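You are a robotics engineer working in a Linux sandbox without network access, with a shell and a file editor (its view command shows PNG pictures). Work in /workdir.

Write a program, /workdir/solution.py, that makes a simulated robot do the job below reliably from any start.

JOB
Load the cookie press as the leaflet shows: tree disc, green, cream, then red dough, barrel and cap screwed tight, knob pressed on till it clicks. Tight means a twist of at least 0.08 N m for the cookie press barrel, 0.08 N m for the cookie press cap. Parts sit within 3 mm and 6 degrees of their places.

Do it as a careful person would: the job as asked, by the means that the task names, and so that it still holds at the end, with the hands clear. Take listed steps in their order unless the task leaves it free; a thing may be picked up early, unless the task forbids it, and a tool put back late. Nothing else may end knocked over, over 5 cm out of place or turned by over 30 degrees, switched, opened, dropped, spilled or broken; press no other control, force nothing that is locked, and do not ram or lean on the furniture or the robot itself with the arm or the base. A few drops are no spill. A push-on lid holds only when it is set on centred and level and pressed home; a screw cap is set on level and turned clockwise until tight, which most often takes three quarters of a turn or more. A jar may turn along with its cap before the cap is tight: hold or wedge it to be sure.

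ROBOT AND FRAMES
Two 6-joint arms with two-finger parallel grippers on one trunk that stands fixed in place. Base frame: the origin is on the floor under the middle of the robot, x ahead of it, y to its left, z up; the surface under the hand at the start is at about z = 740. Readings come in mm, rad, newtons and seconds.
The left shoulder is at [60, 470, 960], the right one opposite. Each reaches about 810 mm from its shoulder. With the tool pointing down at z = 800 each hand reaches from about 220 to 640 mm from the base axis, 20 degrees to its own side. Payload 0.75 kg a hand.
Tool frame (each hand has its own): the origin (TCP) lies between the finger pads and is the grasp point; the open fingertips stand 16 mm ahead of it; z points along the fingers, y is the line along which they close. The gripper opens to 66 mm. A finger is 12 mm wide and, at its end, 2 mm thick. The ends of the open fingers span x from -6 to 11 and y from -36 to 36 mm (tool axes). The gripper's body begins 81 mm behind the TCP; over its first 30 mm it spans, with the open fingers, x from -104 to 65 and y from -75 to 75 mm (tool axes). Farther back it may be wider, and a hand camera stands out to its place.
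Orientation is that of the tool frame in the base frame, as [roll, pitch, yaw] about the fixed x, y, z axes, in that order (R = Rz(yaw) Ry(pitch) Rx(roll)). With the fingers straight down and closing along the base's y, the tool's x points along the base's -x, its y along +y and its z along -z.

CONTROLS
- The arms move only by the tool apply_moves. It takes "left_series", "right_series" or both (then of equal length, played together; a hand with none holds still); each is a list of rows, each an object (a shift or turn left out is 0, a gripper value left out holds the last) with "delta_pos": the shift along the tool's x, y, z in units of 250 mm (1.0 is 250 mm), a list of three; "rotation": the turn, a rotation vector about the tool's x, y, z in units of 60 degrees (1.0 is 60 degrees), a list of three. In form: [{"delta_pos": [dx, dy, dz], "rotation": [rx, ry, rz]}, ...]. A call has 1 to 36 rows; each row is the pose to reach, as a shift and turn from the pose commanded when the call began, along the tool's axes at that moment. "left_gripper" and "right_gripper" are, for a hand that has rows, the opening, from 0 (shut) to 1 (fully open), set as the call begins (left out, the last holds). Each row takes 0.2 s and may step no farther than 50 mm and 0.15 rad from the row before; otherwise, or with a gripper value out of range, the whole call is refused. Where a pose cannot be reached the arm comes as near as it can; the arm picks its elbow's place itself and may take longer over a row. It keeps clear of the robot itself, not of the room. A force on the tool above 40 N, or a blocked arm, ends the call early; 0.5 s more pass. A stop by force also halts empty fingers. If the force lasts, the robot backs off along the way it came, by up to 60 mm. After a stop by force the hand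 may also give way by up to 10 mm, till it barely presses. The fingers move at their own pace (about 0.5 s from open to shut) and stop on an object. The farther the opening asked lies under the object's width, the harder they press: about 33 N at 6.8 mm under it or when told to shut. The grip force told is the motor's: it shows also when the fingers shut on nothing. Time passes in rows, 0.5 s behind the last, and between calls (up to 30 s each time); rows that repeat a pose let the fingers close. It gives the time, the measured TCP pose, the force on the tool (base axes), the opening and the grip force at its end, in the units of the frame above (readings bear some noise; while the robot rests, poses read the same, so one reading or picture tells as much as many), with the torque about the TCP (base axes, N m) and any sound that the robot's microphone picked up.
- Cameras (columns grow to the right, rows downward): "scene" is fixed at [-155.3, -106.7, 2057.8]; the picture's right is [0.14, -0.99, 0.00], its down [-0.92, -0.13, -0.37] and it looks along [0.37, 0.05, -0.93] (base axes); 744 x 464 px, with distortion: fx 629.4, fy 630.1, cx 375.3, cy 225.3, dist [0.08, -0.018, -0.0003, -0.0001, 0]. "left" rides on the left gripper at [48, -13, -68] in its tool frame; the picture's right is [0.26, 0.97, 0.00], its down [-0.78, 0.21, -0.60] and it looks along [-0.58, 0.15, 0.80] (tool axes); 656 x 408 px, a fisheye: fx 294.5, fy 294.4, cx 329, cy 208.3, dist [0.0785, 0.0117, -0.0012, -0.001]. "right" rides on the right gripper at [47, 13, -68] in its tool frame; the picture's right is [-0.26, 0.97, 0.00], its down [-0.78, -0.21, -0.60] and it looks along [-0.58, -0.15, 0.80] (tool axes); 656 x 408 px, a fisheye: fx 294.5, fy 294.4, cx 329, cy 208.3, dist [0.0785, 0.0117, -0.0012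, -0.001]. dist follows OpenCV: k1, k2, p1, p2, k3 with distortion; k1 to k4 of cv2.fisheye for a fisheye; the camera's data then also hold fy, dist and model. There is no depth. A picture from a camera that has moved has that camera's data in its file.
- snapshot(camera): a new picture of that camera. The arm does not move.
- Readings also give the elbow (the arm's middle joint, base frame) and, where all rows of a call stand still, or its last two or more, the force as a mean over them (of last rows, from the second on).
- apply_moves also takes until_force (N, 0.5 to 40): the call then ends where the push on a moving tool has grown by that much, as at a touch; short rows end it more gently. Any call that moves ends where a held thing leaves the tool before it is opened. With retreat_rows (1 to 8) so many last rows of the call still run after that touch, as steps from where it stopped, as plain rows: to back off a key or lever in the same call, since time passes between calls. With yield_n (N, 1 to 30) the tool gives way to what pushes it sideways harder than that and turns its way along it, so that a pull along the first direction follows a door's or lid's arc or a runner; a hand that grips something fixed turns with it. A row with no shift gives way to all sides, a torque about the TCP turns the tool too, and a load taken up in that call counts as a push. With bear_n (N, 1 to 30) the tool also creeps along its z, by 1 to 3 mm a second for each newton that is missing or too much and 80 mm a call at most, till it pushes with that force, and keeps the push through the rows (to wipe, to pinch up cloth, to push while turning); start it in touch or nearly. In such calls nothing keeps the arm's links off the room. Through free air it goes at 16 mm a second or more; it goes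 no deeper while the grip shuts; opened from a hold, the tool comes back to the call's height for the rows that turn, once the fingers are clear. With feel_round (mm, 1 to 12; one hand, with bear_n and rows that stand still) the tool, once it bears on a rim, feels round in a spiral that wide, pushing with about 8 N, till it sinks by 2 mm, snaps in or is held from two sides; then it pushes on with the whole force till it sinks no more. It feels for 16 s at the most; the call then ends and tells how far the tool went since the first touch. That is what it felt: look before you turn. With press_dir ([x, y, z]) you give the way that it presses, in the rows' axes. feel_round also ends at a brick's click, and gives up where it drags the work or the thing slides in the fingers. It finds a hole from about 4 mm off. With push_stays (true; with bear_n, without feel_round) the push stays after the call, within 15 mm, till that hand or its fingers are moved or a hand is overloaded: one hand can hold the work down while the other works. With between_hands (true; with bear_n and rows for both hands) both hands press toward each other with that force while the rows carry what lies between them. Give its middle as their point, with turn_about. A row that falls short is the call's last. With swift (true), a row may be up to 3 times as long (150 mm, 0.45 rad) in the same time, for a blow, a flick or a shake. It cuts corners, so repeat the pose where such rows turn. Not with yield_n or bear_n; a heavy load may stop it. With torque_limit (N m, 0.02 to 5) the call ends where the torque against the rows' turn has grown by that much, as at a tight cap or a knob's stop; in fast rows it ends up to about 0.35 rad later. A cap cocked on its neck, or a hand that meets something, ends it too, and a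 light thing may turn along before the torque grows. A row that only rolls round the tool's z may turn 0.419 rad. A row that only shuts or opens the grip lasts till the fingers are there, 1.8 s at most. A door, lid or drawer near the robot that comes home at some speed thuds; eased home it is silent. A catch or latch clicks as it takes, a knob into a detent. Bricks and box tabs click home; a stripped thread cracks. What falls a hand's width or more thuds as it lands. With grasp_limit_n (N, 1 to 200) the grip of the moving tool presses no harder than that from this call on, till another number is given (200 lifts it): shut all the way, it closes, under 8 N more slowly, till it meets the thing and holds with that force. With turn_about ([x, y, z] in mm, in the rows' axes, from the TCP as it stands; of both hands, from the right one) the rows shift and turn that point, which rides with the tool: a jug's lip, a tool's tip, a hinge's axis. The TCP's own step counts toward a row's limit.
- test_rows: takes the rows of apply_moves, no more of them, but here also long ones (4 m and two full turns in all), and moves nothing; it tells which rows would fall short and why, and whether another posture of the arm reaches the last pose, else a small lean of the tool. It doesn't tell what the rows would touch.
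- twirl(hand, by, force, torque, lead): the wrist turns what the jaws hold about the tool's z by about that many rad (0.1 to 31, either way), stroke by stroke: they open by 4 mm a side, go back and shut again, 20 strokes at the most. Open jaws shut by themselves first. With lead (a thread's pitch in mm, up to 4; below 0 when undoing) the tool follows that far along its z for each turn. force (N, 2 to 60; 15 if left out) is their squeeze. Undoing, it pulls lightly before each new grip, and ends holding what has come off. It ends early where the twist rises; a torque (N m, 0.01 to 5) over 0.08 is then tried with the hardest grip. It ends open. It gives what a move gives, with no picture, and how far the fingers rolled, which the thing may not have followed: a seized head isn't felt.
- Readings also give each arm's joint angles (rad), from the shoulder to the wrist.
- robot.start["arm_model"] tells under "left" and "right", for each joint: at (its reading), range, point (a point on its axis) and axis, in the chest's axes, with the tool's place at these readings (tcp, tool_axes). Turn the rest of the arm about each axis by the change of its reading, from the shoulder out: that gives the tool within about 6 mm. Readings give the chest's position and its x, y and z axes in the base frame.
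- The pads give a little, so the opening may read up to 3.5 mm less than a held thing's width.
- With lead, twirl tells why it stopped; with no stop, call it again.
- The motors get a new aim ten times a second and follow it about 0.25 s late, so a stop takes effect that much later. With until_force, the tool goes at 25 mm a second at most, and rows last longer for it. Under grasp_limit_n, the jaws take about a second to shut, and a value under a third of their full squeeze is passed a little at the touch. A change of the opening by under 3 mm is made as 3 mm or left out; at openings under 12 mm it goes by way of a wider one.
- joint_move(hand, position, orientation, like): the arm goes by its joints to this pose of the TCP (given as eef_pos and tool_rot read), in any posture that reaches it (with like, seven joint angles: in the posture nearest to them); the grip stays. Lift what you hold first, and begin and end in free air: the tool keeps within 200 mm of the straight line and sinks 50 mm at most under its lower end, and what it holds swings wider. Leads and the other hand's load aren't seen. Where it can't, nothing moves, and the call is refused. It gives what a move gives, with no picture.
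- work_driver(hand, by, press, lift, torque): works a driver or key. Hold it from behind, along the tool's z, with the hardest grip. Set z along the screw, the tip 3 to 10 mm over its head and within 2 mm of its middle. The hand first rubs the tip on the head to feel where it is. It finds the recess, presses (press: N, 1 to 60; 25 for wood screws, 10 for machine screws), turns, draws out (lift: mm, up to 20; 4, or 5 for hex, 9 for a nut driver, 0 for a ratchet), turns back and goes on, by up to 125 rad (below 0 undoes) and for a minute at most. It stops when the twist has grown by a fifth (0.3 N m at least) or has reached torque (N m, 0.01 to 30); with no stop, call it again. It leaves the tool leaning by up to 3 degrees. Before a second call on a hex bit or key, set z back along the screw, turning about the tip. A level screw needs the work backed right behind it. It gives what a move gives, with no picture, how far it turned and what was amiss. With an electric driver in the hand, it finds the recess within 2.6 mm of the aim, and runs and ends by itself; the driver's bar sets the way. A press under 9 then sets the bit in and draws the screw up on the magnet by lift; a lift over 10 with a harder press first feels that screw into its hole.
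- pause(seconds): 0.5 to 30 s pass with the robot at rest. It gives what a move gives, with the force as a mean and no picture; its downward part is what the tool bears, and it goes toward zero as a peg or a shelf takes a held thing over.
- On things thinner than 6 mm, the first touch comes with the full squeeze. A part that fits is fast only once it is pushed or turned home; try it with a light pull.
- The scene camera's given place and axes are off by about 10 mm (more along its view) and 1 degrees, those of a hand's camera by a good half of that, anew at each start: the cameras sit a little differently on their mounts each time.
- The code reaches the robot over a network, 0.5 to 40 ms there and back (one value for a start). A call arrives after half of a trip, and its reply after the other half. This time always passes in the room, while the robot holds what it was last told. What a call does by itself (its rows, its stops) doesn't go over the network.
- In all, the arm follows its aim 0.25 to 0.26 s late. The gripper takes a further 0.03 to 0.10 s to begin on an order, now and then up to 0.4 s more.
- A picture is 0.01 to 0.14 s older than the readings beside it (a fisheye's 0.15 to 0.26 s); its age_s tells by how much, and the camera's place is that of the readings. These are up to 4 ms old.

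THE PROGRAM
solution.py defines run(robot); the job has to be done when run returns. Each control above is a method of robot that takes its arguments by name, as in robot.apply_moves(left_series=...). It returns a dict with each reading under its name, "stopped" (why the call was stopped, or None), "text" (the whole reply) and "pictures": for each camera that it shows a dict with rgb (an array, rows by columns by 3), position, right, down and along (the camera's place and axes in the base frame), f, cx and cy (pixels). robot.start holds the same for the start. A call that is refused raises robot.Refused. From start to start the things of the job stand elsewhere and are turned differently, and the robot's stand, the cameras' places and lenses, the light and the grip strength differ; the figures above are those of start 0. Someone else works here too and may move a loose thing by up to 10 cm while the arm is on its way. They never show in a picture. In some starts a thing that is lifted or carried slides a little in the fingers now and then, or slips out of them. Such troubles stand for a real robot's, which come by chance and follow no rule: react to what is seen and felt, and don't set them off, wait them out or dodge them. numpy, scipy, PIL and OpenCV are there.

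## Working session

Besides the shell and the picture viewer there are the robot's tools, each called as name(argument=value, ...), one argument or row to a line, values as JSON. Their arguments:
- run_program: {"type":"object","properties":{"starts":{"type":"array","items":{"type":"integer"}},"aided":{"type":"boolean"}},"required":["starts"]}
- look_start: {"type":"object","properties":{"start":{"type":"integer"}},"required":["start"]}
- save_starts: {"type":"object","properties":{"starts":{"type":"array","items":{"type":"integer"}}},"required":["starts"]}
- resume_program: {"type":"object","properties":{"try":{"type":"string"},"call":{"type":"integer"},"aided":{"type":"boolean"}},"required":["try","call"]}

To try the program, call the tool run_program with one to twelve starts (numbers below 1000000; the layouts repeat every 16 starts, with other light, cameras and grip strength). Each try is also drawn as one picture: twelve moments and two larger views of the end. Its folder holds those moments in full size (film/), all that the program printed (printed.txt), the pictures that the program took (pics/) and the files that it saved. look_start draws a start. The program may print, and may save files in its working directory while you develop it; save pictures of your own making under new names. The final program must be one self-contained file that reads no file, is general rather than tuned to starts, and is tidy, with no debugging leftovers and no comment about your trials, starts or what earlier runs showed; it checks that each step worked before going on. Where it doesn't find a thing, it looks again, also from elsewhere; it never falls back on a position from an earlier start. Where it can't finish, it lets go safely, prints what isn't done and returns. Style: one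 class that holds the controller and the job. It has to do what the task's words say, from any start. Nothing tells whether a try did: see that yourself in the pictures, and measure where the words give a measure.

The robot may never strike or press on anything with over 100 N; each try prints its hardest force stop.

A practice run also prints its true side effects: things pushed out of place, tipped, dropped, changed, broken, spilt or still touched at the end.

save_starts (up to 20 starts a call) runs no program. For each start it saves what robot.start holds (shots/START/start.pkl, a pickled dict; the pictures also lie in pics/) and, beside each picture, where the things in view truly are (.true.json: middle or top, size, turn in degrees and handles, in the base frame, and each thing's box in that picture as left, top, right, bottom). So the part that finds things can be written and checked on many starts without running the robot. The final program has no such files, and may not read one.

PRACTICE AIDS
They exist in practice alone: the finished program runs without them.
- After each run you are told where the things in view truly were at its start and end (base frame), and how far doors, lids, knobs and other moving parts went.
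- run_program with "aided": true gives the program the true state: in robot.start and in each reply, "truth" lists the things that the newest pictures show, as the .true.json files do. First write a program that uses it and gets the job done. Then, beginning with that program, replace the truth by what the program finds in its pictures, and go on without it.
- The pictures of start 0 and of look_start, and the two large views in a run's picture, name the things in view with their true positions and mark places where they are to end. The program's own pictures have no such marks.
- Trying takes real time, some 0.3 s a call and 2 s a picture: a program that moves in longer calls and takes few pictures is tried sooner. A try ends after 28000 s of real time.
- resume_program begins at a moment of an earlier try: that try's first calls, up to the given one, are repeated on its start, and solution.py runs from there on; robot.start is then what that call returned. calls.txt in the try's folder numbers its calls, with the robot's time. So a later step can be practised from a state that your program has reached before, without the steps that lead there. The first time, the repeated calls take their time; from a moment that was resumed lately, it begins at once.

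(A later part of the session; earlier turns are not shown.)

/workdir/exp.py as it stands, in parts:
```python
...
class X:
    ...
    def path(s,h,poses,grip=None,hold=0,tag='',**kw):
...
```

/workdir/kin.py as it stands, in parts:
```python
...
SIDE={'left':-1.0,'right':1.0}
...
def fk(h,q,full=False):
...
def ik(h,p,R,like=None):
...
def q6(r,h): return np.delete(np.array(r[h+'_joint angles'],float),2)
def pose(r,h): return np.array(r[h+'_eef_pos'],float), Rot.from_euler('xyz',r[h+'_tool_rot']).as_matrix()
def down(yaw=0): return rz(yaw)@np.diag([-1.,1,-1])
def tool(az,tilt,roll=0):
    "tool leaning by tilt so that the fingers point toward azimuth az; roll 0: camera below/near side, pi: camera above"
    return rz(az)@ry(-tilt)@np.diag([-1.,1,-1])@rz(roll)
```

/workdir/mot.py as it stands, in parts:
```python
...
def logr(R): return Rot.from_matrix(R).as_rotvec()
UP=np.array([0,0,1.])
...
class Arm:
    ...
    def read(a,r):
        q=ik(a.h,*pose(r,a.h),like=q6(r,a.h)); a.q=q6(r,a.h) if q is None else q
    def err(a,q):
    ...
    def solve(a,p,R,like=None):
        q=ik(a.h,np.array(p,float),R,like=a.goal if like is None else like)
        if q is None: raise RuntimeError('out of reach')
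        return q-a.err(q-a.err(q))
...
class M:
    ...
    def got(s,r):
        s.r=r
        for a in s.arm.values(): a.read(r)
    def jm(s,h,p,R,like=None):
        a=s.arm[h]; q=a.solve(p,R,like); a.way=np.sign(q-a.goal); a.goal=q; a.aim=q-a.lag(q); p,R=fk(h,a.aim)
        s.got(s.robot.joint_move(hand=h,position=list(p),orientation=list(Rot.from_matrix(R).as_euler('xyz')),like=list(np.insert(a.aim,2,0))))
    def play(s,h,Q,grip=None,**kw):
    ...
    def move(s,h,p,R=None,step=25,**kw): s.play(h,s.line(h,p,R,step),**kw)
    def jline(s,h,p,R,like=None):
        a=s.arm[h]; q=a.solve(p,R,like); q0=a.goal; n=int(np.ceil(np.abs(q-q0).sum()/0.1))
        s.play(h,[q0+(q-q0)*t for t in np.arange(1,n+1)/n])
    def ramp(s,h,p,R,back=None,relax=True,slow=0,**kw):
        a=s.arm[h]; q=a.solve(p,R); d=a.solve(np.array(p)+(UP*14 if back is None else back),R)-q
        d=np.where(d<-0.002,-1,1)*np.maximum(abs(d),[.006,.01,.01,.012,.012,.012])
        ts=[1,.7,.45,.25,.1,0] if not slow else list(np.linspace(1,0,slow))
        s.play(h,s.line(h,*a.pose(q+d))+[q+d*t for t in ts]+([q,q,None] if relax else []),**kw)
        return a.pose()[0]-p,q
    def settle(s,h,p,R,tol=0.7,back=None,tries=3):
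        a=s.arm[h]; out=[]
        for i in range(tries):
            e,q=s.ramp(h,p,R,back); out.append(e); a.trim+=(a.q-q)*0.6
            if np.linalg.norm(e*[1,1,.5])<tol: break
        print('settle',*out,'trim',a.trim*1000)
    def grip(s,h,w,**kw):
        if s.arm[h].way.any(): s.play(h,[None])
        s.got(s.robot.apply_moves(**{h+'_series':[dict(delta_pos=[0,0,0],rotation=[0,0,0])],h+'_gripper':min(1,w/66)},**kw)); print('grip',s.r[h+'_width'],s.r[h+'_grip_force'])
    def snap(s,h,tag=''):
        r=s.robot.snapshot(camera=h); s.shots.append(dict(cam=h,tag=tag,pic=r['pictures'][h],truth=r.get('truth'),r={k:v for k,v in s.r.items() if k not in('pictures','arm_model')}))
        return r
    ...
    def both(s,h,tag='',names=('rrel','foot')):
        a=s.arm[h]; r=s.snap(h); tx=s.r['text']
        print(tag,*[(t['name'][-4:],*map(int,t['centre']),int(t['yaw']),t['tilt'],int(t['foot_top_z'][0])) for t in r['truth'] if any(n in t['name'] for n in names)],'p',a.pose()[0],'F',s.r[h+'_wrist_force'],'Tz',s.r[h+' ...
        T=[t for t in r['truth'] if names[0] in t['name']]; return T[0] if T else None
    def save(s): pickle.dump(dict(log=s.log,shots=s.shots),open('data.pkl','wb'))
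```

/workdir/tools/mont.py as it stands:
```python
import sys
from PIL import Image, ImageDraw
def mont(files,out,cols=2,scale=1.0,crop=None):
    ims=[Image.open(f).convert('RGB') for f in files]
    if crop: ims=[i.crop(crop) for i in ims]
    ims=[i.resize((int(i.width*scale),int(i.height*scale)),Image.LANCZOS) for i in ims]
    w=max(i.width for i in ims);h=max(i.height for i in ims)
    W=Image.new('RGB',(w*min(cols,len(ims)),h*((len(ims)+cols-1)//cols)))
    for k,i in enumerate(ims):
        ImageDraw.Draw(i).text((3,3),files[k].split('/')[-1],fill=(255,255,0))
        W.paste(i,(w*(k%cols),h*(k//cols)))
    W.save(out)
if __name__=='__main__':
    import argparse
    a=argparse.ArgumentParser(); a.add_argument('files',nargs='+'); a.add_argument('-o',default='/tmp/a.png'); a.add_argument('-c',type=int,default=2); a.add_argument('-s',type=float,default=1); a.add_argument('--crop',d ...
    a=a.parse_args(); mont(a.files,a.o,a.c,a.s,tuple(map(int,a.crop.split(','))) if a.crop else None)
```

```bash
cd /workdir; python3 - <<'E'
import pickle,numpy as np,glob,json
from kin import *
np.set_printoptions(precision=2,suppress=True,linewidth=200)
for f in sorted(glob.glob('runs/00[56]*/data.pkl')):
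  D=pickle.load(open(f,'rb'))
  A=[];C=[]
  for h,tag,cmd,r in D['log']:
        p,R=pose(r,h); p2,R2=fk(h,q6(r,h)); A.append(np.r_[p-p2,Rot.from_matrix(R@R2.T).as_rotvec()*1000,(ik(h,p,R,q6(r,h))-q6(r,h))*1000])
  A=np.array(A); print(f,A.mean(0),A.std(0))
  for s in D['shots']:
        h=s['cam']; r=s['r']; pic=s['pic']; Rc=np.array([pic['right'],pic['down'],pic['along']],float).T; t=np.array(pic['position'])
        p,R=pose(r,h); p2,R2=fk(h,q6(r,h))
        C.append((h,R.T@(t-p),R.T@Rc,R2.T@(t-p2),R2.T@Rc))
  for h in SIDE:
      B=[c for c in C if c[0]==h]
      if len(B)>3:
          for i in (1,3): print(h,np.std([b[i] for b in B],0),np.std([Rot.from_matrix(b[i+1]@B[0][i+1].T).as_rotvec()*1000 for b in B],0))
D=pickle.load(open('runs/006_start3/data.pkl','rb'))
np.set_printoptions(precision=1,suppress=True,linewidth=200)
for h,tag,cmd,r in D['log'][:48]:
    q=q6(r,h); qc=ik(h,*cmd,like=q); print(tag,(qc-q6(D['log'][2][3],h))*1000,(q-qc)*1000,(ik(h,*pose(r,h),q)-q)*1000)
print(pic['position'],pic['right'])
E
```

```text
runs/005_start16/data.pkl [-0.03 -0.01  0.12 -0.03  0.09  0.14  0.03 -0.12 -0.33  0.16  0.54  0.4 ] [0.28 0.24 0.34 1.16 1.05 1.23 0.76 1.02 1.54 1.47 1.43 1.79]
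left [0.9  0.84 0.19] [0.85 0.84 0.66]
left [0.97 0.85 0.3 ] [0.88 1.08 0.93]
right [0.62 0.6  0.16] [0.9  0.95 0.63]
right [0.65 0.69 0.32] [1.   0.93 0.99]
runs/006_start3/data.pkl [ 0.07  0.09  0.05  0.48 -0.56 -0.71  0.04 -0.16  0.07 -0.06 -0.67  0.76] [0.32 0.26 0.29 1.04 1.06 1.08 0.75 0.75 0.98 0.98 0.95 0.99]
jm [-50.3 -58.   40.1 -45.  -48.5 -49.3] [-0.7  4.  -0.1  3.   4.5  2.3] [ 0.7  0.2  1.3 -0.3 -0.2  1.2]
pre [-0.3 -8.  -9.9  5.   1.5  0.7] [-1.7  8.  10.9 -5.  -1.5 -2.7] [ 1.3 -0.7  0.  -0.1 -0.5  0.4]
up [  0.7  -7.  -10.9   6.    2.5   1.7] [-0.7  7.  10.9 -6.  -2.5 -1.7] [-0.6 -0.5  0.7  0.1 -0.5  0.4]
up [  1.7  -6.  -11.9   7.    3.5   2.7] [-1.7  6.  11.9 -7.  -3.5 -0.7] [ 0.5 -0.4  0.4  0.2 -0.4 -0.4]
up [  2.7  -5.  -12.9   8.    4.5   3.7] [-1.7  5.  12.9 -8.  -4.5 -1.7] [ 0.7  0.3 -0.5  0.2 -0.3  0.7]
up [  3.7  -4.  -13.9   9.    5.5   4.7] [-2.7  4.  13.9  0.  -5.5 -2.7] [ 1.8 -0.1  0.6 -0.6 -0.8  1.4]
up [  4.7  -3.  -14.9  10.    6.5   5.7] [-1.7  3.  14.9 -1.  -6.5 -3.7] [ 0.1  0.   0.7 -0.5 -1.   1.7]
up [  5.7  -2.  -15.9  11.    7.5   6.7] [-2.7  4.  15.9 -2.  -7.5 -4.7] [ 0.2 -1.7  0.2 -0.5 -0.9  1.8]
up [  6.7  -1.  -16.9  12.    8.5   7.7] [-3.7  3.  14.9 -1.  -8.5 -5.7] [ 0.4 -1.7  1.9 -0.7 -1.1 -0.6]
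up [  7.7  -0.  -17.9  13.    9.5   8.7] [-2.7  2.  15.9 -2.  -9.5 -6.7] [-0.1 -1.3  1.6 -0.7 -1.3 -0.1]
up [  8.7   1.  -18.9  14.   10.5   9.7] [-1.7  8.  11.9  0.  -1.5  0.3] [-1.4 -0.5 -0.8  1.2 -0.9 -0.6]
up [  9.7   2.  -19.9  15.   11.5  10.7] [-2.7  7.  10.9 -1.  -2.5 -0.7] [-1.4 -0.2  0.3  1.1 -0.3 -0.6]
up [ 10.7   3.  -20.9  16.   12.5  11.7] [-2.7  6.  11.9 -2.  -3.5  2.3] [ 0.4  0.1  0.2  1.4 -0.6 -1.9]
up [ 11.7   4.  -21.9  17.   13.5  12.7] [-3.7  5.  12.9 -3.  -4.5  1.3] [ 0.5  0.5 -0.1  1.4 -0.7 -1.7]
up [ 12.7   5.  -22.9  18.   14.5  13.7] [-2.7  4.  13.9 -4.  -5.5  0.3] [-0.3  0.7 -0.4  1.5 -0.7 -0.6]
up [ 13.7   6.  -23.9  19.   15.5  14.7] [-3.7  3.  14.9 -5.  -6.5  0.3] [ 0.6  0.5 -0.1  1.7 -1.   1.3]
up [ 14.7   7.  -24.9  20.   16.5  15.7] [-2.7  7.  11.9 -2.  -0.5 -0.7] [-0.4 -0.   0.6 -1.  -1.   2. ]
dn [ 11.7   4.  -21.9  17.   13.5  12.7] [ 0.3 12.   3.9  1.   5.5  2.3] [-1.1 -0.   0.   0.8 -1.2  1. ]
dn [  8.7   1.  -18.9  14.   10.5   9.7] [ 1.3 15.   0.9  4.   5.5  5.3] [ 1.   0.5 -0.7 -0.4 -0.8  1.4]
dn [  5.7  -2.  -15.9  11.    7.5   6.7] [ 1.3 18.  -2.1  5.   6.5 -3.7] [-0.6  0.4  0.4 -0.2 -0.9  1.2]
dn [  2.7  -5.  -12.9   8.    4.5   3.7] [ 2.3 21.  -3.1  8.   7.5 -1.7] [-0.5  0.4 -0.2 -0.3 -0.2  0.3]
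dn [-0.3 -8.  -9.9  5.   1.5  0.7] [ 3.3 24.  -3.1  2.   5.5 -0.7] [ 0.8  0.9 -0.4  0.6  1.4  1.7]
dn [ -3.3 -11.   -6.9   2.   -1.5  -2.3] [ 3.3 27.  -4.1  5.   8.5  0.3] [-0.5  0.6 -0.4  0.4 -0.2  1.4]
dn [ -6.3 -14.   -3.9  -1.   -4.5  -5.3] [ 2.3 30.   3.9  5.  -0.5  0.3] [ 0.7  0.8 -2.  -1.4  1.9  1.5]
dn [ -9.3 -17.   -0.9  -4.   -7.5  -8.3] [ 0.3 33.   1.9  8.   2.5 -0.7] [ 0.7 -0.3 -0.4 -2.5 -1.2  0.8]
dn [-12.3 -20.    2.1  -7.  -10.5 -11.3] [-0.7 36.  -1.1  7.   5.5  0.3] [-0.2 -0.3 -0.   0.3 -1.1  0.3]
dn [-15.3 -23.    5.1 -10.  -13.5 -14.3] [ 1.3 35.   1.9  2.   3.5  3.3] [ 0.1 -0.2  0.2 -2.3 -2.2  1.7]
dn [-18.3 -26.    8.1 -13.  -16.5 -17.3] [ 2.3 38.  -1.1  3.   4.5  6.3] [-0.4 -1.   1.9  0.6 -1.4 -0.1]
dn [-21.3 -29.   11.1 -16.  -19.5 -20.3] [-1.7 38.  -1.1  6.   5.5 -5.7] [ 0.1 -0.2 -0.4  0.4 -1.   0.5]
dn [-24.3 -32.   14.1 -19.  -22.5 -23.3] [ 1.3 39.  -4.1  0.   6.5 -2.7] [ 0.2  0.5 -0.1 -0.6  0.2  1.8]
dn [-27.3 -35.   17.1 -22.  -25.5 -26.3] [ 2.3 40.  -7.1  3.   9.5  0.3] [ 0.2  0.   1.1 -0.4 -0.8  0.7]
dn [-30.3 -38.   20.1 -25.  -28.5 -29.3] [ 2.3 40.  -5.1  6.   7.5 -2.7] [-0.3  0.   1.1 -0.9 -1.8  2.4]
dith [-42.1 -71.8  12.5 -74.  -29.7 -24.5] [-1.9 26.8  8.5  1.  -3.3 -0.5] [-0.2 -2.4  2.7 -0.3 -2.5  2.8]
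dith [-43.9 -44.2  42.7 -18.9 -29.5 -79.1] [-2.1 16.2 11.3  1.9 -3.5 -2.9] [ 1.3  0.8 -0.7 -1.9 -1.   2.6]
dith [-28.9 -86.   53.9 -64.5 -26.7 -46.8] [-3.1 20.   7.1  2.5  2.7 -6.2] [ 0.4  0.  -0.8  0.5 -1.2  1. ]
dith [-62.3 -62.6  11.8 -67.5 -38.2 -40.5] [-2.7 22.6  7.2 -0.5  1.2 -1.5] [ 0.3  0.2 -0.5  0.9  0.9  0.2]
dith [-43.4 -65.   69.9 -16.1 -37.3 -40.3] [-3.6 21.  12.1  2.1 -0.7 -1.7] [-1.1  0.7 -2.2  0.7  1.1  1. ]
dith [-39.  -64.7  18.2 -31.7 -47.  -60.7] [-1.  22.7  7.8  0.7 -2.  -0.3] [-0.4 -1.  -0.5  0.1  0.2  0.2]
appr [-50.6 -50.2  48.8 -47.8 -47.  -52.9] [-3.4  6.2 14.2 -0.2 -2.  -8.1] [-0.8  0.2 -1.8 -0.3  0.8  0.6]
appr [-48.4 -61.3  37.9 -37.2 -53.9 -46.8] [-4.6  5.3 16.1 -2.8 -2.1 -9.2] [-0.4  0.5 -0.6  1.6 -0.8  0.7]
appr [-58.6 -51.4  45.8 -50.2 -40.9 -58.1] [-4.4  2.4 18.2  2.2 -8.1 -4.9] [ 0.5 -1.6  1.7 -1.  -2.   0.2]
appr [-53.6 -65.   39.1 -39.1 -53.9 -58.3] [-2.4  4.  17.9 -2.9 -7.1 -6.7] [-0.8 -0.3  1.3 -0.1  0.9  1.6]
appr [-52.2 -64.   31.9 -43.4 -52.5 -45.9] [-1.8  7.  13.1 -1.6 -3.5 -1.1] [-0.1 -0.6 -0.6 -1.4  0.1  0.8]
appr [-56.3 -49.2  37.4 -52.9 -45.9 -40.8] [-1.7  7.2  9.6 -6.1 -1.1 -1.2] [ 2.   0.   0.1 -1.5  0.3  1.7]
stay [-56.3 -49.2  37.4 -52.9 -45.9 -40.8] [ 0.3  7.2  9.6 -6.1  0.9 -1.2] [-0.7 -0.1  0.4  0.5 -2.5  0.3]
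stay [-56.3 -49.2  37.4 -52.9 -45.9 -40.8] [ 0.3  7.2  9.6 -6.1  0.9 -1.2] [-0.7  0.3 -0.4  0.5 -2.2  0.3]
stay [-56.3 -49.2  37.4 -52.9 -45.9 -40.8] [ 0.3  9.2  9.6 -6.1  0.9 -1.2] [-0.5 -1.6 -0.9  0.5 -1.7  0.5]
[ 397.6 -229.4  947.7] [-0.9 -0.4 -0.3]
```

```bash
cd /workdir; python3 - <<'E'
s=open('mot.py').read()
s=s.replace("q=ik(a.h,*pose(r,a.h),like=q6(r,a.h)); a.q=q6(r,a.h) if q is None else q",
"""q=q6(r,a.h); p,R=pose(r,a.h); p0,R0,J=fk(a.h,q,True); w=np.repeat([1/0.15,1/0.001],3)
        a.q=q+np.linalg.lstsq(np.vstack([J*w[:,None],np.eye(6)/0.0006]),np.r_[np.r_[p-p0,logr(R@R0.T)]*w,np.zeros(6)],rcond=None)[0]""")
s=s.replace("    def grip(s","""    def tipat(s,h,tip,z):
        "where the tip crosses height z when only the shoulder moves"
        a=s.arm[h]; q=a.q.copy()
        for _ in range(3):
            p,R=a.pose(q); t=p+R@tip; q[1]+=(t[2]-z)/np.hypot(t[0]-60,t[1]+470*SIDE[h])
        p,R=a.pose(q); return p+R@tip,q
    def aimtip(s,h,tip,T,R,gap=4,tol=0.4,tries=6):
        a=s.arm[h]; qt=a.solve(T-R@tip,R); r=np.hypot(T[0]-60,T[1]+470*SIDE[h]); q=qt-[0,gap/r,0,0,0,0]; p,R1=a.pose(q); out=[]; c=np.zeros(3)
        for i in range(tries):
            s.ramp(h,p-c,R1); e=s.tipat(h,tip,T[2])[0]-T; out.append(e[:2])
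            if np.linalg.norm(e)<tol: break
            c+=e/(i+1.5)
        print('aim',*out)
    def sink(s,h,d,n=3,**kw):
        a=s.arm[h]; p,R=a.pose(); r=np.hypot(p[0]-60,p[1]+470*SIDE[h]); q=a.goal
        s.play(h,[q+np.array([0,d/r,0,0,0,0])*t for t in np.arange(1,n+1)/n],**kw)
    def grip(s""")
open('mot.py','w').write(s)
E
cat > solution.py <<'E'
import sys; sys.path.insert(0,'/workdir')
from mot import *
A=np.array
def run(robot):
    m=M(robot); h='right'; a=m.arm[h]
    try:
        p,R=a.pose(); a.way*=0; tip=R.T@(-UP*121.5); T=p+R@tip+UP*14
        m.move(h,p+UP*25,step=4); m.both(h,'up'); m.move(h,p+UP*40)
        m.jm(h,p+UP*35,R); m.aimtip(h,tip,T,R); m.both(h,'hover')
        m.sink(h,8); m.both(h,'in')
        if a.pose()[0][2]>p[2]+12.5: return
        m.move(h,p+UP*0,step=2); m.both(h,'down')
        for f in (5,): a.push=f; a.way=A([0,1,1,0,0,0.]); m.play(h,[a.goal]*2); m.both(h,'push')
        for k in range(6):
            q=a.goal; m.play(h,[q+A([0,0,0,0,0,.85])*t for t in np.arange(1,7)/6],torque_limit=0.3); m.both(h,'turn')
            if m.r['stopped']: break
    finally: m.save()
E
```

```text
(no output)
```

resume_program(
  try="014_start16",
  call=114,
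  aided=true,
)

```text
start 16: the program ran to its end; ended at 190 s after 26 calls; force stops 0; side effects: press barrel is still touched; picture: runs/016_start16/film.png
truly, at the start (base frame, mm): cookie press foot middle [456.0, 66.0, 764.0], turned 44.0 degrees; tree disc middle [284.0, 237.0, 761.0], turned -50.0 degrees; chilled green dough middle [286.0, -287.0, 764.0], turned 69.0 degrees; chilled cream dough middle [223.0, -379.0, 764.0], turned 76.0 degrees; chilled red dough middle [367.0, -135.0, 764.0], turned -33.0 degrees; cookie press plunger middle [502.0, -222.0, 800.0], turned -163.0 degrees; cookie press barrel middle [499.0, 208.0, 772.0], turned 123.0 degrees; cookie press cap middle [447.0, -356.0, 763.0], turned 107.0 degrees; cookie press knob middle [405.0, 321.0, 764.0], turned -21.0 degrees; flower disc middle [285.0, 152.0, 761.0], turned -50.0 degrees; blue work board middle [356.0, -7.0, 750.0], turned -90.0 degrees; star disc middle [283.0, 322.0, 761.0], turned -50.0 degrees; cookie press leaflet middle [685.0, 18.0, 873.0], turned -89.0 degrees
truly, at the end (base frame, mm): cookie press foot middle [296.0, -47.0, 764.0], turned -35.0 degrees; tree disc middle [297.0, -48.0, 762.0], turned -73.0 degrees; chilled green dough middle [286.0, -287.0, 764.0], turned 69.0 degrees; chilled cream dough middle [223.0, -379.0, 764.0], turned 76.0 degrees; chilled red dough middle [367.0, -135.0, 764.0], turned -33.0 degrees; cookie press plunger middle [502.0, -222.0, 800.0], turned -163.0 degrees; cookie press barrel middle [295.0, -47.0, 826.0], turned 129.0 degrees; cookie press cap middle [447.0, -356.0, 763.0], turned 107.0 degrees; cookie press knob middle [405.0, 321.0, 764.0], turned -21.0 degrees; blue work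 board middle [356.0, -7.0, 750.0], turned -90.0 degrees; flower disc middle [285.0, 152.0, 761.0], turned -50.0 degrees; star disc middle [283.0, 322.0, 761.0], turned -50.0 degrees; cookie press leaflet middle [685.0, 18.0, 873.0], turned -89.0 degrees
up ('foot', 297, -46, 764, -34, 0, 750) ('rrel', 296, -47, 846, 61, 180, 784) p [296.1 -47.4 904.9] F [0.1, 0.3, -7.6] Tz -0.06 lag5 4   
aim [ 0.6 -0.5] [ 0.1 -1. ] [ 0.1 -0.2]
hover ('foot', 297, -46, 764, -34, 0, 750) ('rrel', 298, -45, 844, 61, 180, 781) p [296.3 -46.4 902.7] F [1.5, 2.9, 0.7] Tz 0.04 lag5 0   
in ('foot', 297, -46, 764, -34, 0, 750) ('rrel', 296, -46, 837, 61, 180, 774) p [295.7 -46.8 895.3] F [-1.8, -3.1, 1.8] Tz 0.01 lag5 0   
down ('foot', 297, -47, 764, -34, 0, 750) ('rrel', 297, -46, 826, 61, 180, 764) p [295.7 -46.8 884.9] F [1.5, 1.5, 5.3] Tz 0.01 lag5 4   
push ('foot', 297, -47, 764, -34, 0, 750) ('rrel', 296, -46, 826, 61, 180, 764) p [295.7 -46.8 884.8] F [0.3, 0.9, 10.8] Tz -0.04 lag5 2   
turn ('foot', 296, -47, 764, -35, 0, 750) ('rrel', 296, -46, 826, 13, 180, 764) p [295.4 -47.5 884.5] F [-2.9, -5.0, 8.7] Tz 0.09 lag5 -13   
turn ('foot', 296, -47, 764, -35, 0, 750) ('rrel', 296, -46, 826, -36, 180, 764) p [295.3 -47.6 884.3] F [-0.2, 1.2, 10.3] Tz 0.14 lag5 -13   
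turn ('foot', 296, -47, 764, -35, 0, 750) ('rrel', 296, -46, 826, -85, 180, 764) p [294.5 -47.2 884.3] F [-1.8, -1.4, 10.4] Tz 0.1 lag5 -9   
turn ('foot', 296, -47, 764, -35, 0, 750) ('rrel', 295, -46, 826, -133, 180, 764) p [294.1 -47.4 884.2] F [-2.4, -5.1, 9.2] Tz 0.15 lag5 -16   
turn ('foot', 296, -47, 764, -35, 0, 750) ('rrel', 296, -46, 826, 178, 180, 764) p [294.3 -47.2 884.1] F [-4.5, -6.7, 7.0] Tz 0.07 lag5 -13   
turn ('foot', 296, -47, 764, -35, 0, 750) ('rrel', 295, -47, 826, 129, 180, 764) p [294.3 -47.3 884. ] F [-2.0, -2.0, 9.5] Tz 0.1 lag5 -13
```

```bash
cd /workdir; tail -2 runs/016_start16/calls.txt; cat > solution.py <<'E'
import sys; sys.path.insert(0,'/workdir')
from mot import *
A=np.array
def run(robot):
    m=M(robot); h='right'; a=m.arm[h]
    try:
        for k in range(4):
            m.got(robot.twirl(hand=h,by=4,force=25,torque=0.15,lead=2)); m.both(h,'twirl')
        print(m.r['text'][:400], [k for k in m.r if 'left' not in k and 'right' not in k])
    finally: m.save()
E
```

```text
139 189.7 s apply_moves
140 189.7 s snapshot
```

resume_program(
  try="016_start16",
  call=139,
  aided=true,
)

```text
start 16: the program ran to its end; ended at 417 s after 8 calls; force stops 0; side effects: press barrel is still touched; picture: runs/017_start16/film.png
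truly, at the start (base frame, mm): cookie press foot middle [456.0, 66.0, 764.0], turned 44.0 degrees; tree disc middle [284.0, 237.0, 761.0], turned -50.0 degrees; chilled green dough middle [286.0, -287.0, 764.0], turned 69.0 degrees; chilled cream dough middle [223.0, -379.0, 764.0], turned 76.0 degrees; chilled red dough middle [367.0, -135.0, 764.0], turned -33.0 degrees; cookie press plunger middle [502.0, -222.0, 800.0], turned -163.0 degrees; cookie press barrel middle [499.0, 208.0, 772.0], turned 123.0 degrees; cookie press cap middle [447.0, -356.0, 763.0], turned 107.0 degrees; cookie press knob middle [405.0, 321.0, 764.0], turned -21.0 degrees; flower disc middle [285.0, 152.0, 761.0], turned -50.0 degrees; blue work board middle [356.0, -7.0, 750.0], turned -90.0 degrees; star disc middle [283.0, 322.0, 761.0], turned -50.0 degrees; cookie press leaflet middle [685.0, 18.0, 873.0], turned -89.0 degrees
truly, at the end (base frame, mm): cookie press foot middle [284.0, -50.0, 764.0], turned -43.0 degrees; tree disc middle [283.0, -49.0, 763.0], turned -158.0 degrees; chilled green dough middle [286.0, -287.0, 764.0], turned 69.0 degrees; chilled cream dough middle [223.0, -379.0, 764.0], turned 76.0 degrees; cookie press plunger middle [502.0, -222.0, 800.0], turned -163.0 degrees; cookie press barrel middle [289.0, -49.0, 828.0], turned 15.0 degrees; cookie press cap middle [447.0, -356.0, 763.0], turned 107.0 degrees; cookie press knob middle [405.0, 321.0, 764.0], turned -21.0 degrees; blue work board middle [356.0, -7.0, 750.0], turned -90.0 degrees; flower disc middle [285.0, 152.0, 761.0], turned -50.0 degrees; star disc middle [283.0, 322.0, 761.0], turned -50.0 degrees; cookie press leaflet middle [685.0, 18.0, 873.0], turned -89.0 degrees
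twirl ('foot', 295, -46, 764, -39, 0, 750) ('rrel', 294, -46, 826, 76, 180, 764) p [293.2 -44.9 878. ] F [3.5, 5.7, 1.9] Tz -0.02 lag5 157   
fingers rolled: 0.925
strokes: 2
twirl ('foot', 293, -46, 764, -43, 0, 750) ('rrel', 292, -46, 826, 14, 180, 764) p [293.4 -39.4 881. ] F [-0.1, -0.7, 1.2] Tz -0.07 lag5 595   
fingers rolled: 1.082
strokes: 3
twirl ('foot', 290, -47, 764, -43, 0, 750) ('rrel', 289, -47, 826, 12, 180, 764) p [293.8 -38.5 862.5] F [2.4, 5.8, 5.2] Tz 0.12 lag5 604 the arm has no room for the strokes  
fingers rolled: 0.052
strokes: 3
stopped: the arm has no room for the strokes
twirl ('foot', 284, -50, 764, -43, 0, 750) ('rrel', 289, -49, 828, 15, 174, 763) p [291.5 -37.9 853.2] F [4.5, 4.5, 6.0] Tz 0.05 lag5 155 the arm has no room for the strokes  
fingers rolled: 0.052
strokes: 3
stopped: the arm has no room for the strokes
time_s: 417.2
left_eef_pos: [256.6, 482.8, 1042.5]
left_tool_rot: [3.136, -0.049, 3.108]
left_wrist_force: [0.4, 0.7, -0.3]
left_wrist_torque: [0.03, -0.01, 0.03]
left_width: 66.0
left_grip_force: 0.2
left_joint angles: [-0.056, -0.506, 0.0, 2.108, -0.01, 1.588, -0.091]
left_elbow: [-32.8, 465.0, 1250.8]
right_eef_pos: [290.8, -37.3, 858.2]
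right_tool_rot: [-3.004, -0.005, 1.524]
right_wrist_force ['stopped', 'text', 'time_s', 'chest position', 'chest axes', 'fingers rolled', 'strokes', 'truth', 'pictures']
```

```bash
cd /workdir; cat > solution.py <<'E'
import sys; sys.path.insert(0,'/workdir')
from mot import *
A=np.array
def run(robot):
    m=M(robot); h='right'; a=m.arm[h]
    try:
        m.got(robot.apply_moves(right_series=[dict(delta_pos=[0,0,-10/250])])); m.got(robot.apply_moves(right_series=[dict(delta_pos=[0,0,0])],right_gripper=1))
        m.got(robot.apply_moves(right_series=[dict(delta_pos=[0,0,-40/250])])); t=m.both(h,'up')
        for k in range(3):
            B=A(t['centre'])+UP*62.5; R=tool(1.05,0,-2.6); T=B-R@[0,0,-4]
            m.jm(h,T+UP*40,R); m.ramp(h,T,R); m.grip(h,0)
            a.push=3; a.way=A([0,1,1,0,0,0.]); m.play(h,[a.goal]*2)
            for k in range(2):
                q=a.goal; m.play(h,[q+A([0,0,0,0,0,2.6])*t for t in np.arange(1,13)/12],torque_limit=0.3); t=m.both(h,'turn')
                if m.r['stopped']: return
            a.push=0; m.play(h,[None]); m.grip(h,66); m.move(h,T+UP*40)
    finally: m.save()
E
```

```text
(no output)
```

resume_program(
  try="016_start16",
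  call=139,
  aided=true,
)

```text
start 16: the program ran to its end; ended at 252 s after 37 calls; force stops 0; side effects: none; picture: runs/018_start16/film.png
truly, at the start (base frame, mm): cookie press foot middle [456.0, 66.0, 764.0], turned 44.0 degrees; tree disc middle [284.0, 237.0, 761.0], turned -50.0 degrees; chilled green dough middle [286.0, -287.0, 764.0], turned 69.0 degrees; chilled cream dough middle [223.0, -379.0, 764.0], turned 76.0 degrees; chilled red dough middle [367.0, -135.0, 764.0], turned -33.0 degrees; cookie press plunger middle [502.0, -222.0, 800.0], turned -163.0 degrees; cookie press barrel middle [499.0, 208.0, 772.0], turned 123.0 degrees; cookie press cap middle [447.0, -356.0, 763.0], turned 107.0 degrees; cookie press knob middle [405.0, 321.0, 764.0], turned -21.0 degrees; flower disc middle [285.0, 152.0, 761.0], turned -50.0 degrees; blue work board middle [356.0, -7.0, 750.0], turned -90.0 degrees; star disc middle [283.0, 322.0, 761.0], turned -50.0 degrees; cookie press leaflet middle [685.0, 18.0, 873.0], turned -89.0 degrees
truly, at the end (base frame, mm): cookie press foot middle [295.0, -56.0, 764.0], turned -52.0 degrees; tree disc middle [294.0, -55.0, 762.0], turned -138.0 degrees; chilled green dough middle [286.0, -287.0, 764.0], turned 69.0 degrees; chilled cream dough middle [223.0, -379.0, 764.0], turned 76.0 degrees; chilled red dough middle [367.0, -135.0, 764.0], turned -33.0 degrees; cookie press plunger middle [502.0, -222.0, 800.0], turned -163.0 degrees; cookie press barrel middle [295.0, -56.0, 826.0], turned -44.0 degrees; cookie press cap middle [447.0, -356.0, 763.0], turned 107.0 degrees; cookie press knob middle [405.0, 321.0, 764.0], turned -21.0 degrees; blue work board middle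 [356.0, -7.0, 750.0], turned -90.0 degrees; flower disc middle [285.0, 152.0, 761.0], turned -50.0 degrees; star disc middle [283.0, 322.0, 761.0], turned -50.0 degrees; cookie press leaflet middle [685.0, 18.0, 873.0], turned -89.0 degrees
up ('foot', 294, -52, 764, -35, 0, 750) ('rrel', 293, -53, 826, 128, 180, 764) p [297.5 -53.4 910.1] F [0.1, 0.1, -5.5] Tz 0.02 lag5 9   
grip 44.3 27.2
turn ('foot', 294, -52, 764, -36, 0, 750) ('rrel', 295, -52, 826, -20, 180, 764) p [292.9 -53.5 884.9] F [-0.1, 0.3, 9.9] Tz 0.1 lag5 -11   
turn ('foot', 294, -53, 764, -36, 0, 750) ('rrel', 294, -54, 826, -169, 180, 764) p [293.5 -53.9 884.7] F [0.3, 0.3, 6.5] Tz 0.09 lag5 -14   
grip 66.0 0.1
grip 44.5 26.5
turn ('foot', 293, -51, 764, -42, 0, 750) ('rrel', 293, -51, 826, 42, 180, 764) p [291.6 -54.1 884. ] F [-2.4, -2.8, 6.5] Tz 0.07 lag5 -12   
turn ('foot', 295, -55, 764, -51, 0, 750) ('rrel', 295, -56, 826, -107, 180, 764) p [294.3 -55.1 883.7] F [1.0, 2.0, 7.7] Tz 0.1 lag5 -13   
grip 66.0 0.1
grip 44.9 27.4
turn ('foot', 295, -55, 764, -51, 0, 750) ('rrel', 295, -55, 826, 104, 180, 764) p [293.9 -56.7 884.4] F [-1.8, -1.6, 9.1] Tz 0.08 lag5 -12   
turn ('foot', 295, -55, 764, -52, 0, 750) ('rrel', 296, -56, 826, -43, 180, 764) p [294.8 -56.9 883.8] F [-2.0, -3.6, 7.7] Tz 0.13 lag5 -20   
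grip 65.6 0.1
```

```bash
cd /workdir; sed -n 30,42p runs/012_start16/calls.txt; cat > solution.py <<'E'
import sys; sys.path.insert(0,'/workdir')
from mot import *
A=np.array
def run(robot):
    m=M(robot); h='left'; a=m.arm[h]
    try:
        az=np.radians(33); c=A([499,208,772.7]); R=tool(az,0,0); G=c-R@[2,0,2]
        m.jm(h,G+UP*100,R); m.snap(h); m.move(h,G+UP*50); m.snap(h); m.ramp(h,G,R); m.snap(h); m.grip(h,0,grasp_limit_n=200); m.move(h,G+UP*60); m.snap(h)
        az-=np.pi; R=tool(az,0,0); c=A([440,130,772.7]); G=c-R@[2,0,2]
        m.jline(h,G+UP*50,R); m.snap(h); m.ramp(h,G-UP*1,R); m.grip(h,66); m.snap(h); m.move(h,G+UP*50); m.snap(h); m.move(h,G+UP*100); t=m.both(h)
        az=np.radians(t['yaw']-90+180); b=A([np.cos(az),np.sin(az),0]); c=A(t['centre']); R=tool(az,np.pi/4,0); G=c-b*30-R@[2,0,2]
        m.jline(h,G+UP*100,R); m.move(h,G-R[:,2]*50); m.snap(h); m.ramp(h,G,R,back=-R[:,2]*14); m.snap(h); m.grip(h,0,grasp_limit_n=200)
        m.move(h,G+UP*150,step=15); m.both(h)
        R2=tool(-1.35,np.pi/4,np.pi); B=A([370,20,750.]); G2=B+UP*92.5-R2@[2,0,2]; print(a.solve(G2,R2))
        m.jline(h,A([400,120,930.]),R2); m.move(h,G2+UP*60); t=m.both(h); G2=B+UP*62.5+a.pose()[0]-A(t['centre']); m.move(h,G2+UP*20)
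        m.ramp(h,G2-UP*1,R2); m.both(h); m.grip(h,66); m.move(h,G2-R2[:,2]*70,step=12); t=m.both(h)
        m.jm(h,[260,480,1040],down(0))
        h='right'; a=m.arm[h]
        B=A(t['centre'])+UP*62.5; S=A([299,-43,750.]); R=tool(1.05,0,-2.6); g=A([0,0,-4.])
        m.jm(h,B-R@g+UP*60,R); m.snap(h); m.settle(h,B-R@g+UP*30,R); m.snap(h); m.ramp(h,B-R@g,R); m.grip(h,0,grasp_limit_n=200)
        m.move(h,B-R@g+UP*45,step=10); T=S+UP*153-R@g; m.move(h,T+UP*20); E=[]
        for k in range(4):
            m.ramp(h,T+UP*(10+k*.3)+k*.27,R); t=m.both(h); p,R1=a.pose(); E.append(R1.T@(A(t['centre'])-UP*62.5-p))
        tip=np.mean(E,0); print(tip)
        m.aimtip(h,tip,S+UP*28,R); m.both(h,'hover')
        m.sink(h,8); t=m.both(h,'in')
        if t['foot_top_z'][0]>776: return
        m.move(h,a.pose(a.goal)[0]-UP*10,step=2); m.both(h,'down')
        a.push=5; a.way=A([0,1,1,0,0,0.]); m.play(h,[a.goal]*2); m.both(h,'push')
        for k in range(6):
            q=a.goal; m.play(h,[q+A([0,0,0,0,0,.85])*t for t in np.arange(1,7)/6],torque_limit=0.3); m.both(h,'turn')
            if m.r['stopped']: break
    finally: m.save()
E
```

```text
30 50.3 s apply_moves
31 51.2 s apply_moves
32 51.2 s snapshot
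33 51.2 s snapshot
34 52.6 s apply_moves
35 60.3 s apply_moves
36 62.8 s apply_moves
37 63.9 s apply_moves
38 63.9 s snapshot
39 66.7 s apply_moves
40 66.7 s snapshot
41 68.1 s apply_moves
42 70.8 s apply_moves
```

resume_program(
  try="012_start16",
  call=34,
  aided=true,
)

```text
start 16: the program ran to its end; ended at 160 s after 77 calls; force stops 0; side effects: press barrel is still touched; picture: runs/019_start16/film.png
truly, at the start (base frame, mm): cookie press foot middle [456.0, 66.0, 764.0], turned 44.0 degrees; tree disc middle [284.0, 237.0, 761.0], turned -50.0 degrees; chilled green dough middle [286.0, -287.0, 764.0], turned 69.0 degrees; chilled cream dough middle [223.0, -379.0, 764.0], turned 76.0 degrees; chilled red dough middle [367.0, -135.0, 764.0], turned -33.0 degrees; cookie press plunger middle [502.0, -222.0, 800.0], turned -163.0 degrees; cookie press barrel middle [499.0, 208.0, 772.0], turned 123.0 degrees; cookie press cap middle [447.0, -356.0, 763.0], turned 107.0 degrees; cookie press knob middle [405.0, 321.0, 764.0], turned -21.0 degrees; flower disc middle [285.0, 152.0, 761.0], turned -50.0 degrees; blue work board middle [356.0, -7.0, 750.0], turned -90.0 degrees; star disc middle [283.0, 322.0, 761.0], turned -50.0 degrees; cookie press leaflet middle [685.0, 18.0, 873.0], turned -89.0 degrees
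truly, at the end (base frame, mm): cookie press foot middle [299.0, -42.0, 764.0], turned 41.0 degrees; tree disc middle [299.0, -42.0, 762.0], turned -53.0 degrees; chilled green dough middle [286.0, -287.0, 764.0], turned 69.0 degrees; chilled cream dough middle [223.0, -379.0, 764.0], turned 76.0 degrees; chilled red dough middle [367.0, -135.0, 764.0], turned -33.0 degrees; cookie press plunger middle [502.0, -222.0, 800.0], turned -163.0 degrees; cookie press barrel middle [299.0, -42.0, 830.0], turned 79.0 degrees; cookie press cap middle [447.0, -356.0, 763.0], turned 107.0 degrees; cookie press knob middle [406.0, 321.0, 764.0], turned -21.0 degrees; blue work board middle [356.0, -7.0, 750.0], turned -90.0 degrees; flower disc middle [285.0, 152.0, 761.0], turned -50.0 degrees; star disc middle [284.0, 322.0, 761.0], turned -50.0 degrees; cookie press leaflet middle [685.0, 18.0, 873.0], turned -89.0 degrees
8 0.5 1.8 1.3 0.4 1.4]
 ('foot', 299, -43, 764, 43, 0, 750) ('rrel', 370, 22, 873, 12, 2, 810) p [368.2  22.7 903.3] F [-5.4, 7.4, 1.1] Tz -0.15 lag5 1   
 ('foot', 299, -43, 764, 43, 0, 750) ('rrel', 369, 19, 813, 12, 2, 750) p [367.8  20.1 844.5] F [0.0, 0.9, 2.4] Tz -0.24 lag5 -11   
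grip 66.0 0.0
 ('foot', 299, -43, 764, 43, 0, 750) ('rrel', 371, 19, 812, 12, 0, 750) p [355.8  70.4 889.9] F [3.4, -4.7, -5.1] Tz 0.26 lag5 1   
settle [-0.2  0.1 -0.8] trim [ 0.2  1.2 -0.7  0.2  0.5 -1.8]
grip 44.7 27.2
 ('foot', 299, -43, 764, 43, 0, 750) ('rrel', 299, -44, 851, 12, 0, 789) p [299.9 -44.6 909.2] F [2.5, 2.4, 1.0] Tz 0.0 lag5 -5   
 ('foot', 299, -43, 764, 43, 0, 750) ('rrel', 299, -44, 850, 12, 0, 788) p [299.6 -43.9 908.1] F [0.7, 0.8, -1.2] Tz 0.04 lag5 -3   
 ('foot', 299, -43, 764, 43, 0, 750) ('rrel', 299, -44, 851, 12, 0, 789) p [299.9 -43.9 909.3] F [0.8, 2.5, -1.5] Tz 0.03 lag5 -2   
 ('foot', 299, -43, 764, 43, 0, 750) ('rrel', 300, -43, 852, 12, 0, 790) p [300.3 -43.2 910.2] F [2.0, 3.3, -0.1] Tz 0.02 lag5 -3   
[ -0.5  -0.7 120.7]
aim [-0.5 -2.4] [-0.  -1.2] [1.2 1. ] [-0.4 -0. ]
hover ('foot', 299, -43, 764, 43, 0, 750) ('rrel', 300, -42, 845, 12, 0, 782) p [300.  -42.6 903.1] F [-5.0, -7.7, -3.4] Tz -0.04 lag5 -5   
in ('foot', 299, -43, 764, 43, 0, 750) ('rrel', 300, -43, 838, 12, 0, 775) p [300.3 -42.3 895.6] F [-1.7, -2.7, 1.9] Tz 0.02 lag5 -5   
down ('foot', 299, -43, 764, 43, 1, 750) ('rrel', 300, -42, 833, 12, 1, 770) p [300.8 -42.  890.8] F [2.2, 2.7, 13.2] Tz 0.03 lag5 -0   
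push ('foot', 299, -43, 764, 43, 1, 750) ('rrel', 300, -42, 833, 12, 1, 770) p [300.5 -41.9 890.7] F [-0.3, -0.3, 16.3] Tz -0.01 lag5 0   
turn ('foot', 299, -43, 764, 43, 1, 750) ('rrel', 300, -42, 833, -37, 1, 770) p [300.9 -43.2 890. ] F [1.4, 1.0, 16.2] Tz 0.11 lag5 -9   
turn ('foot', 299, -42, 764, 42, 1, 750) ('rrel', 300, -42, 832, -86, 1, 769) p [300.  -43.9 889.6] F [0.0, -2.1, 17.2] Tz 0.16 lag5 -11   
turn ('foot', 299, -42, 764, 42, 1, 750) ('rrel', 300, -41, 832, -134, 1, 769) p [298.6 -43.8 889.1] F [-0.5, -0.7, 15.9] Tz 0.12 lag5 -9   
turn ('foot', 299, -42, 764, 41, 0, 750) ('rrel', 299, -41, 831, 177, 0, 769) p [297.2 -42.7 888.6] F [-3.1, -3.1, 14.5] Tz 0.07 lag5 -11   
turn ('foot', 299, -42, 764, 41, 0, 750) ('rrel', 299, -42, 831, 128, 0, 768) p [296.6 -41.8 887.8] F [-2.8, -4.4, 11.2] Tz 0.07 lag5 -8   
turn ('foot', 299, -42, 764, 41, 0, 750) ('rrel', 299, -42, 830, 79, 0, 768) p [297.7 -41.  887.3] F [1.5, 3.4, 12.8] Tz 0.05 lag5 -9
```

```bash
cd /workdir; python3 tools/mont.py $(ls runs/019_start16/pics/*left.png | tail -15 | head -12) -s 1 -c 3
```

```text
(no output)
```

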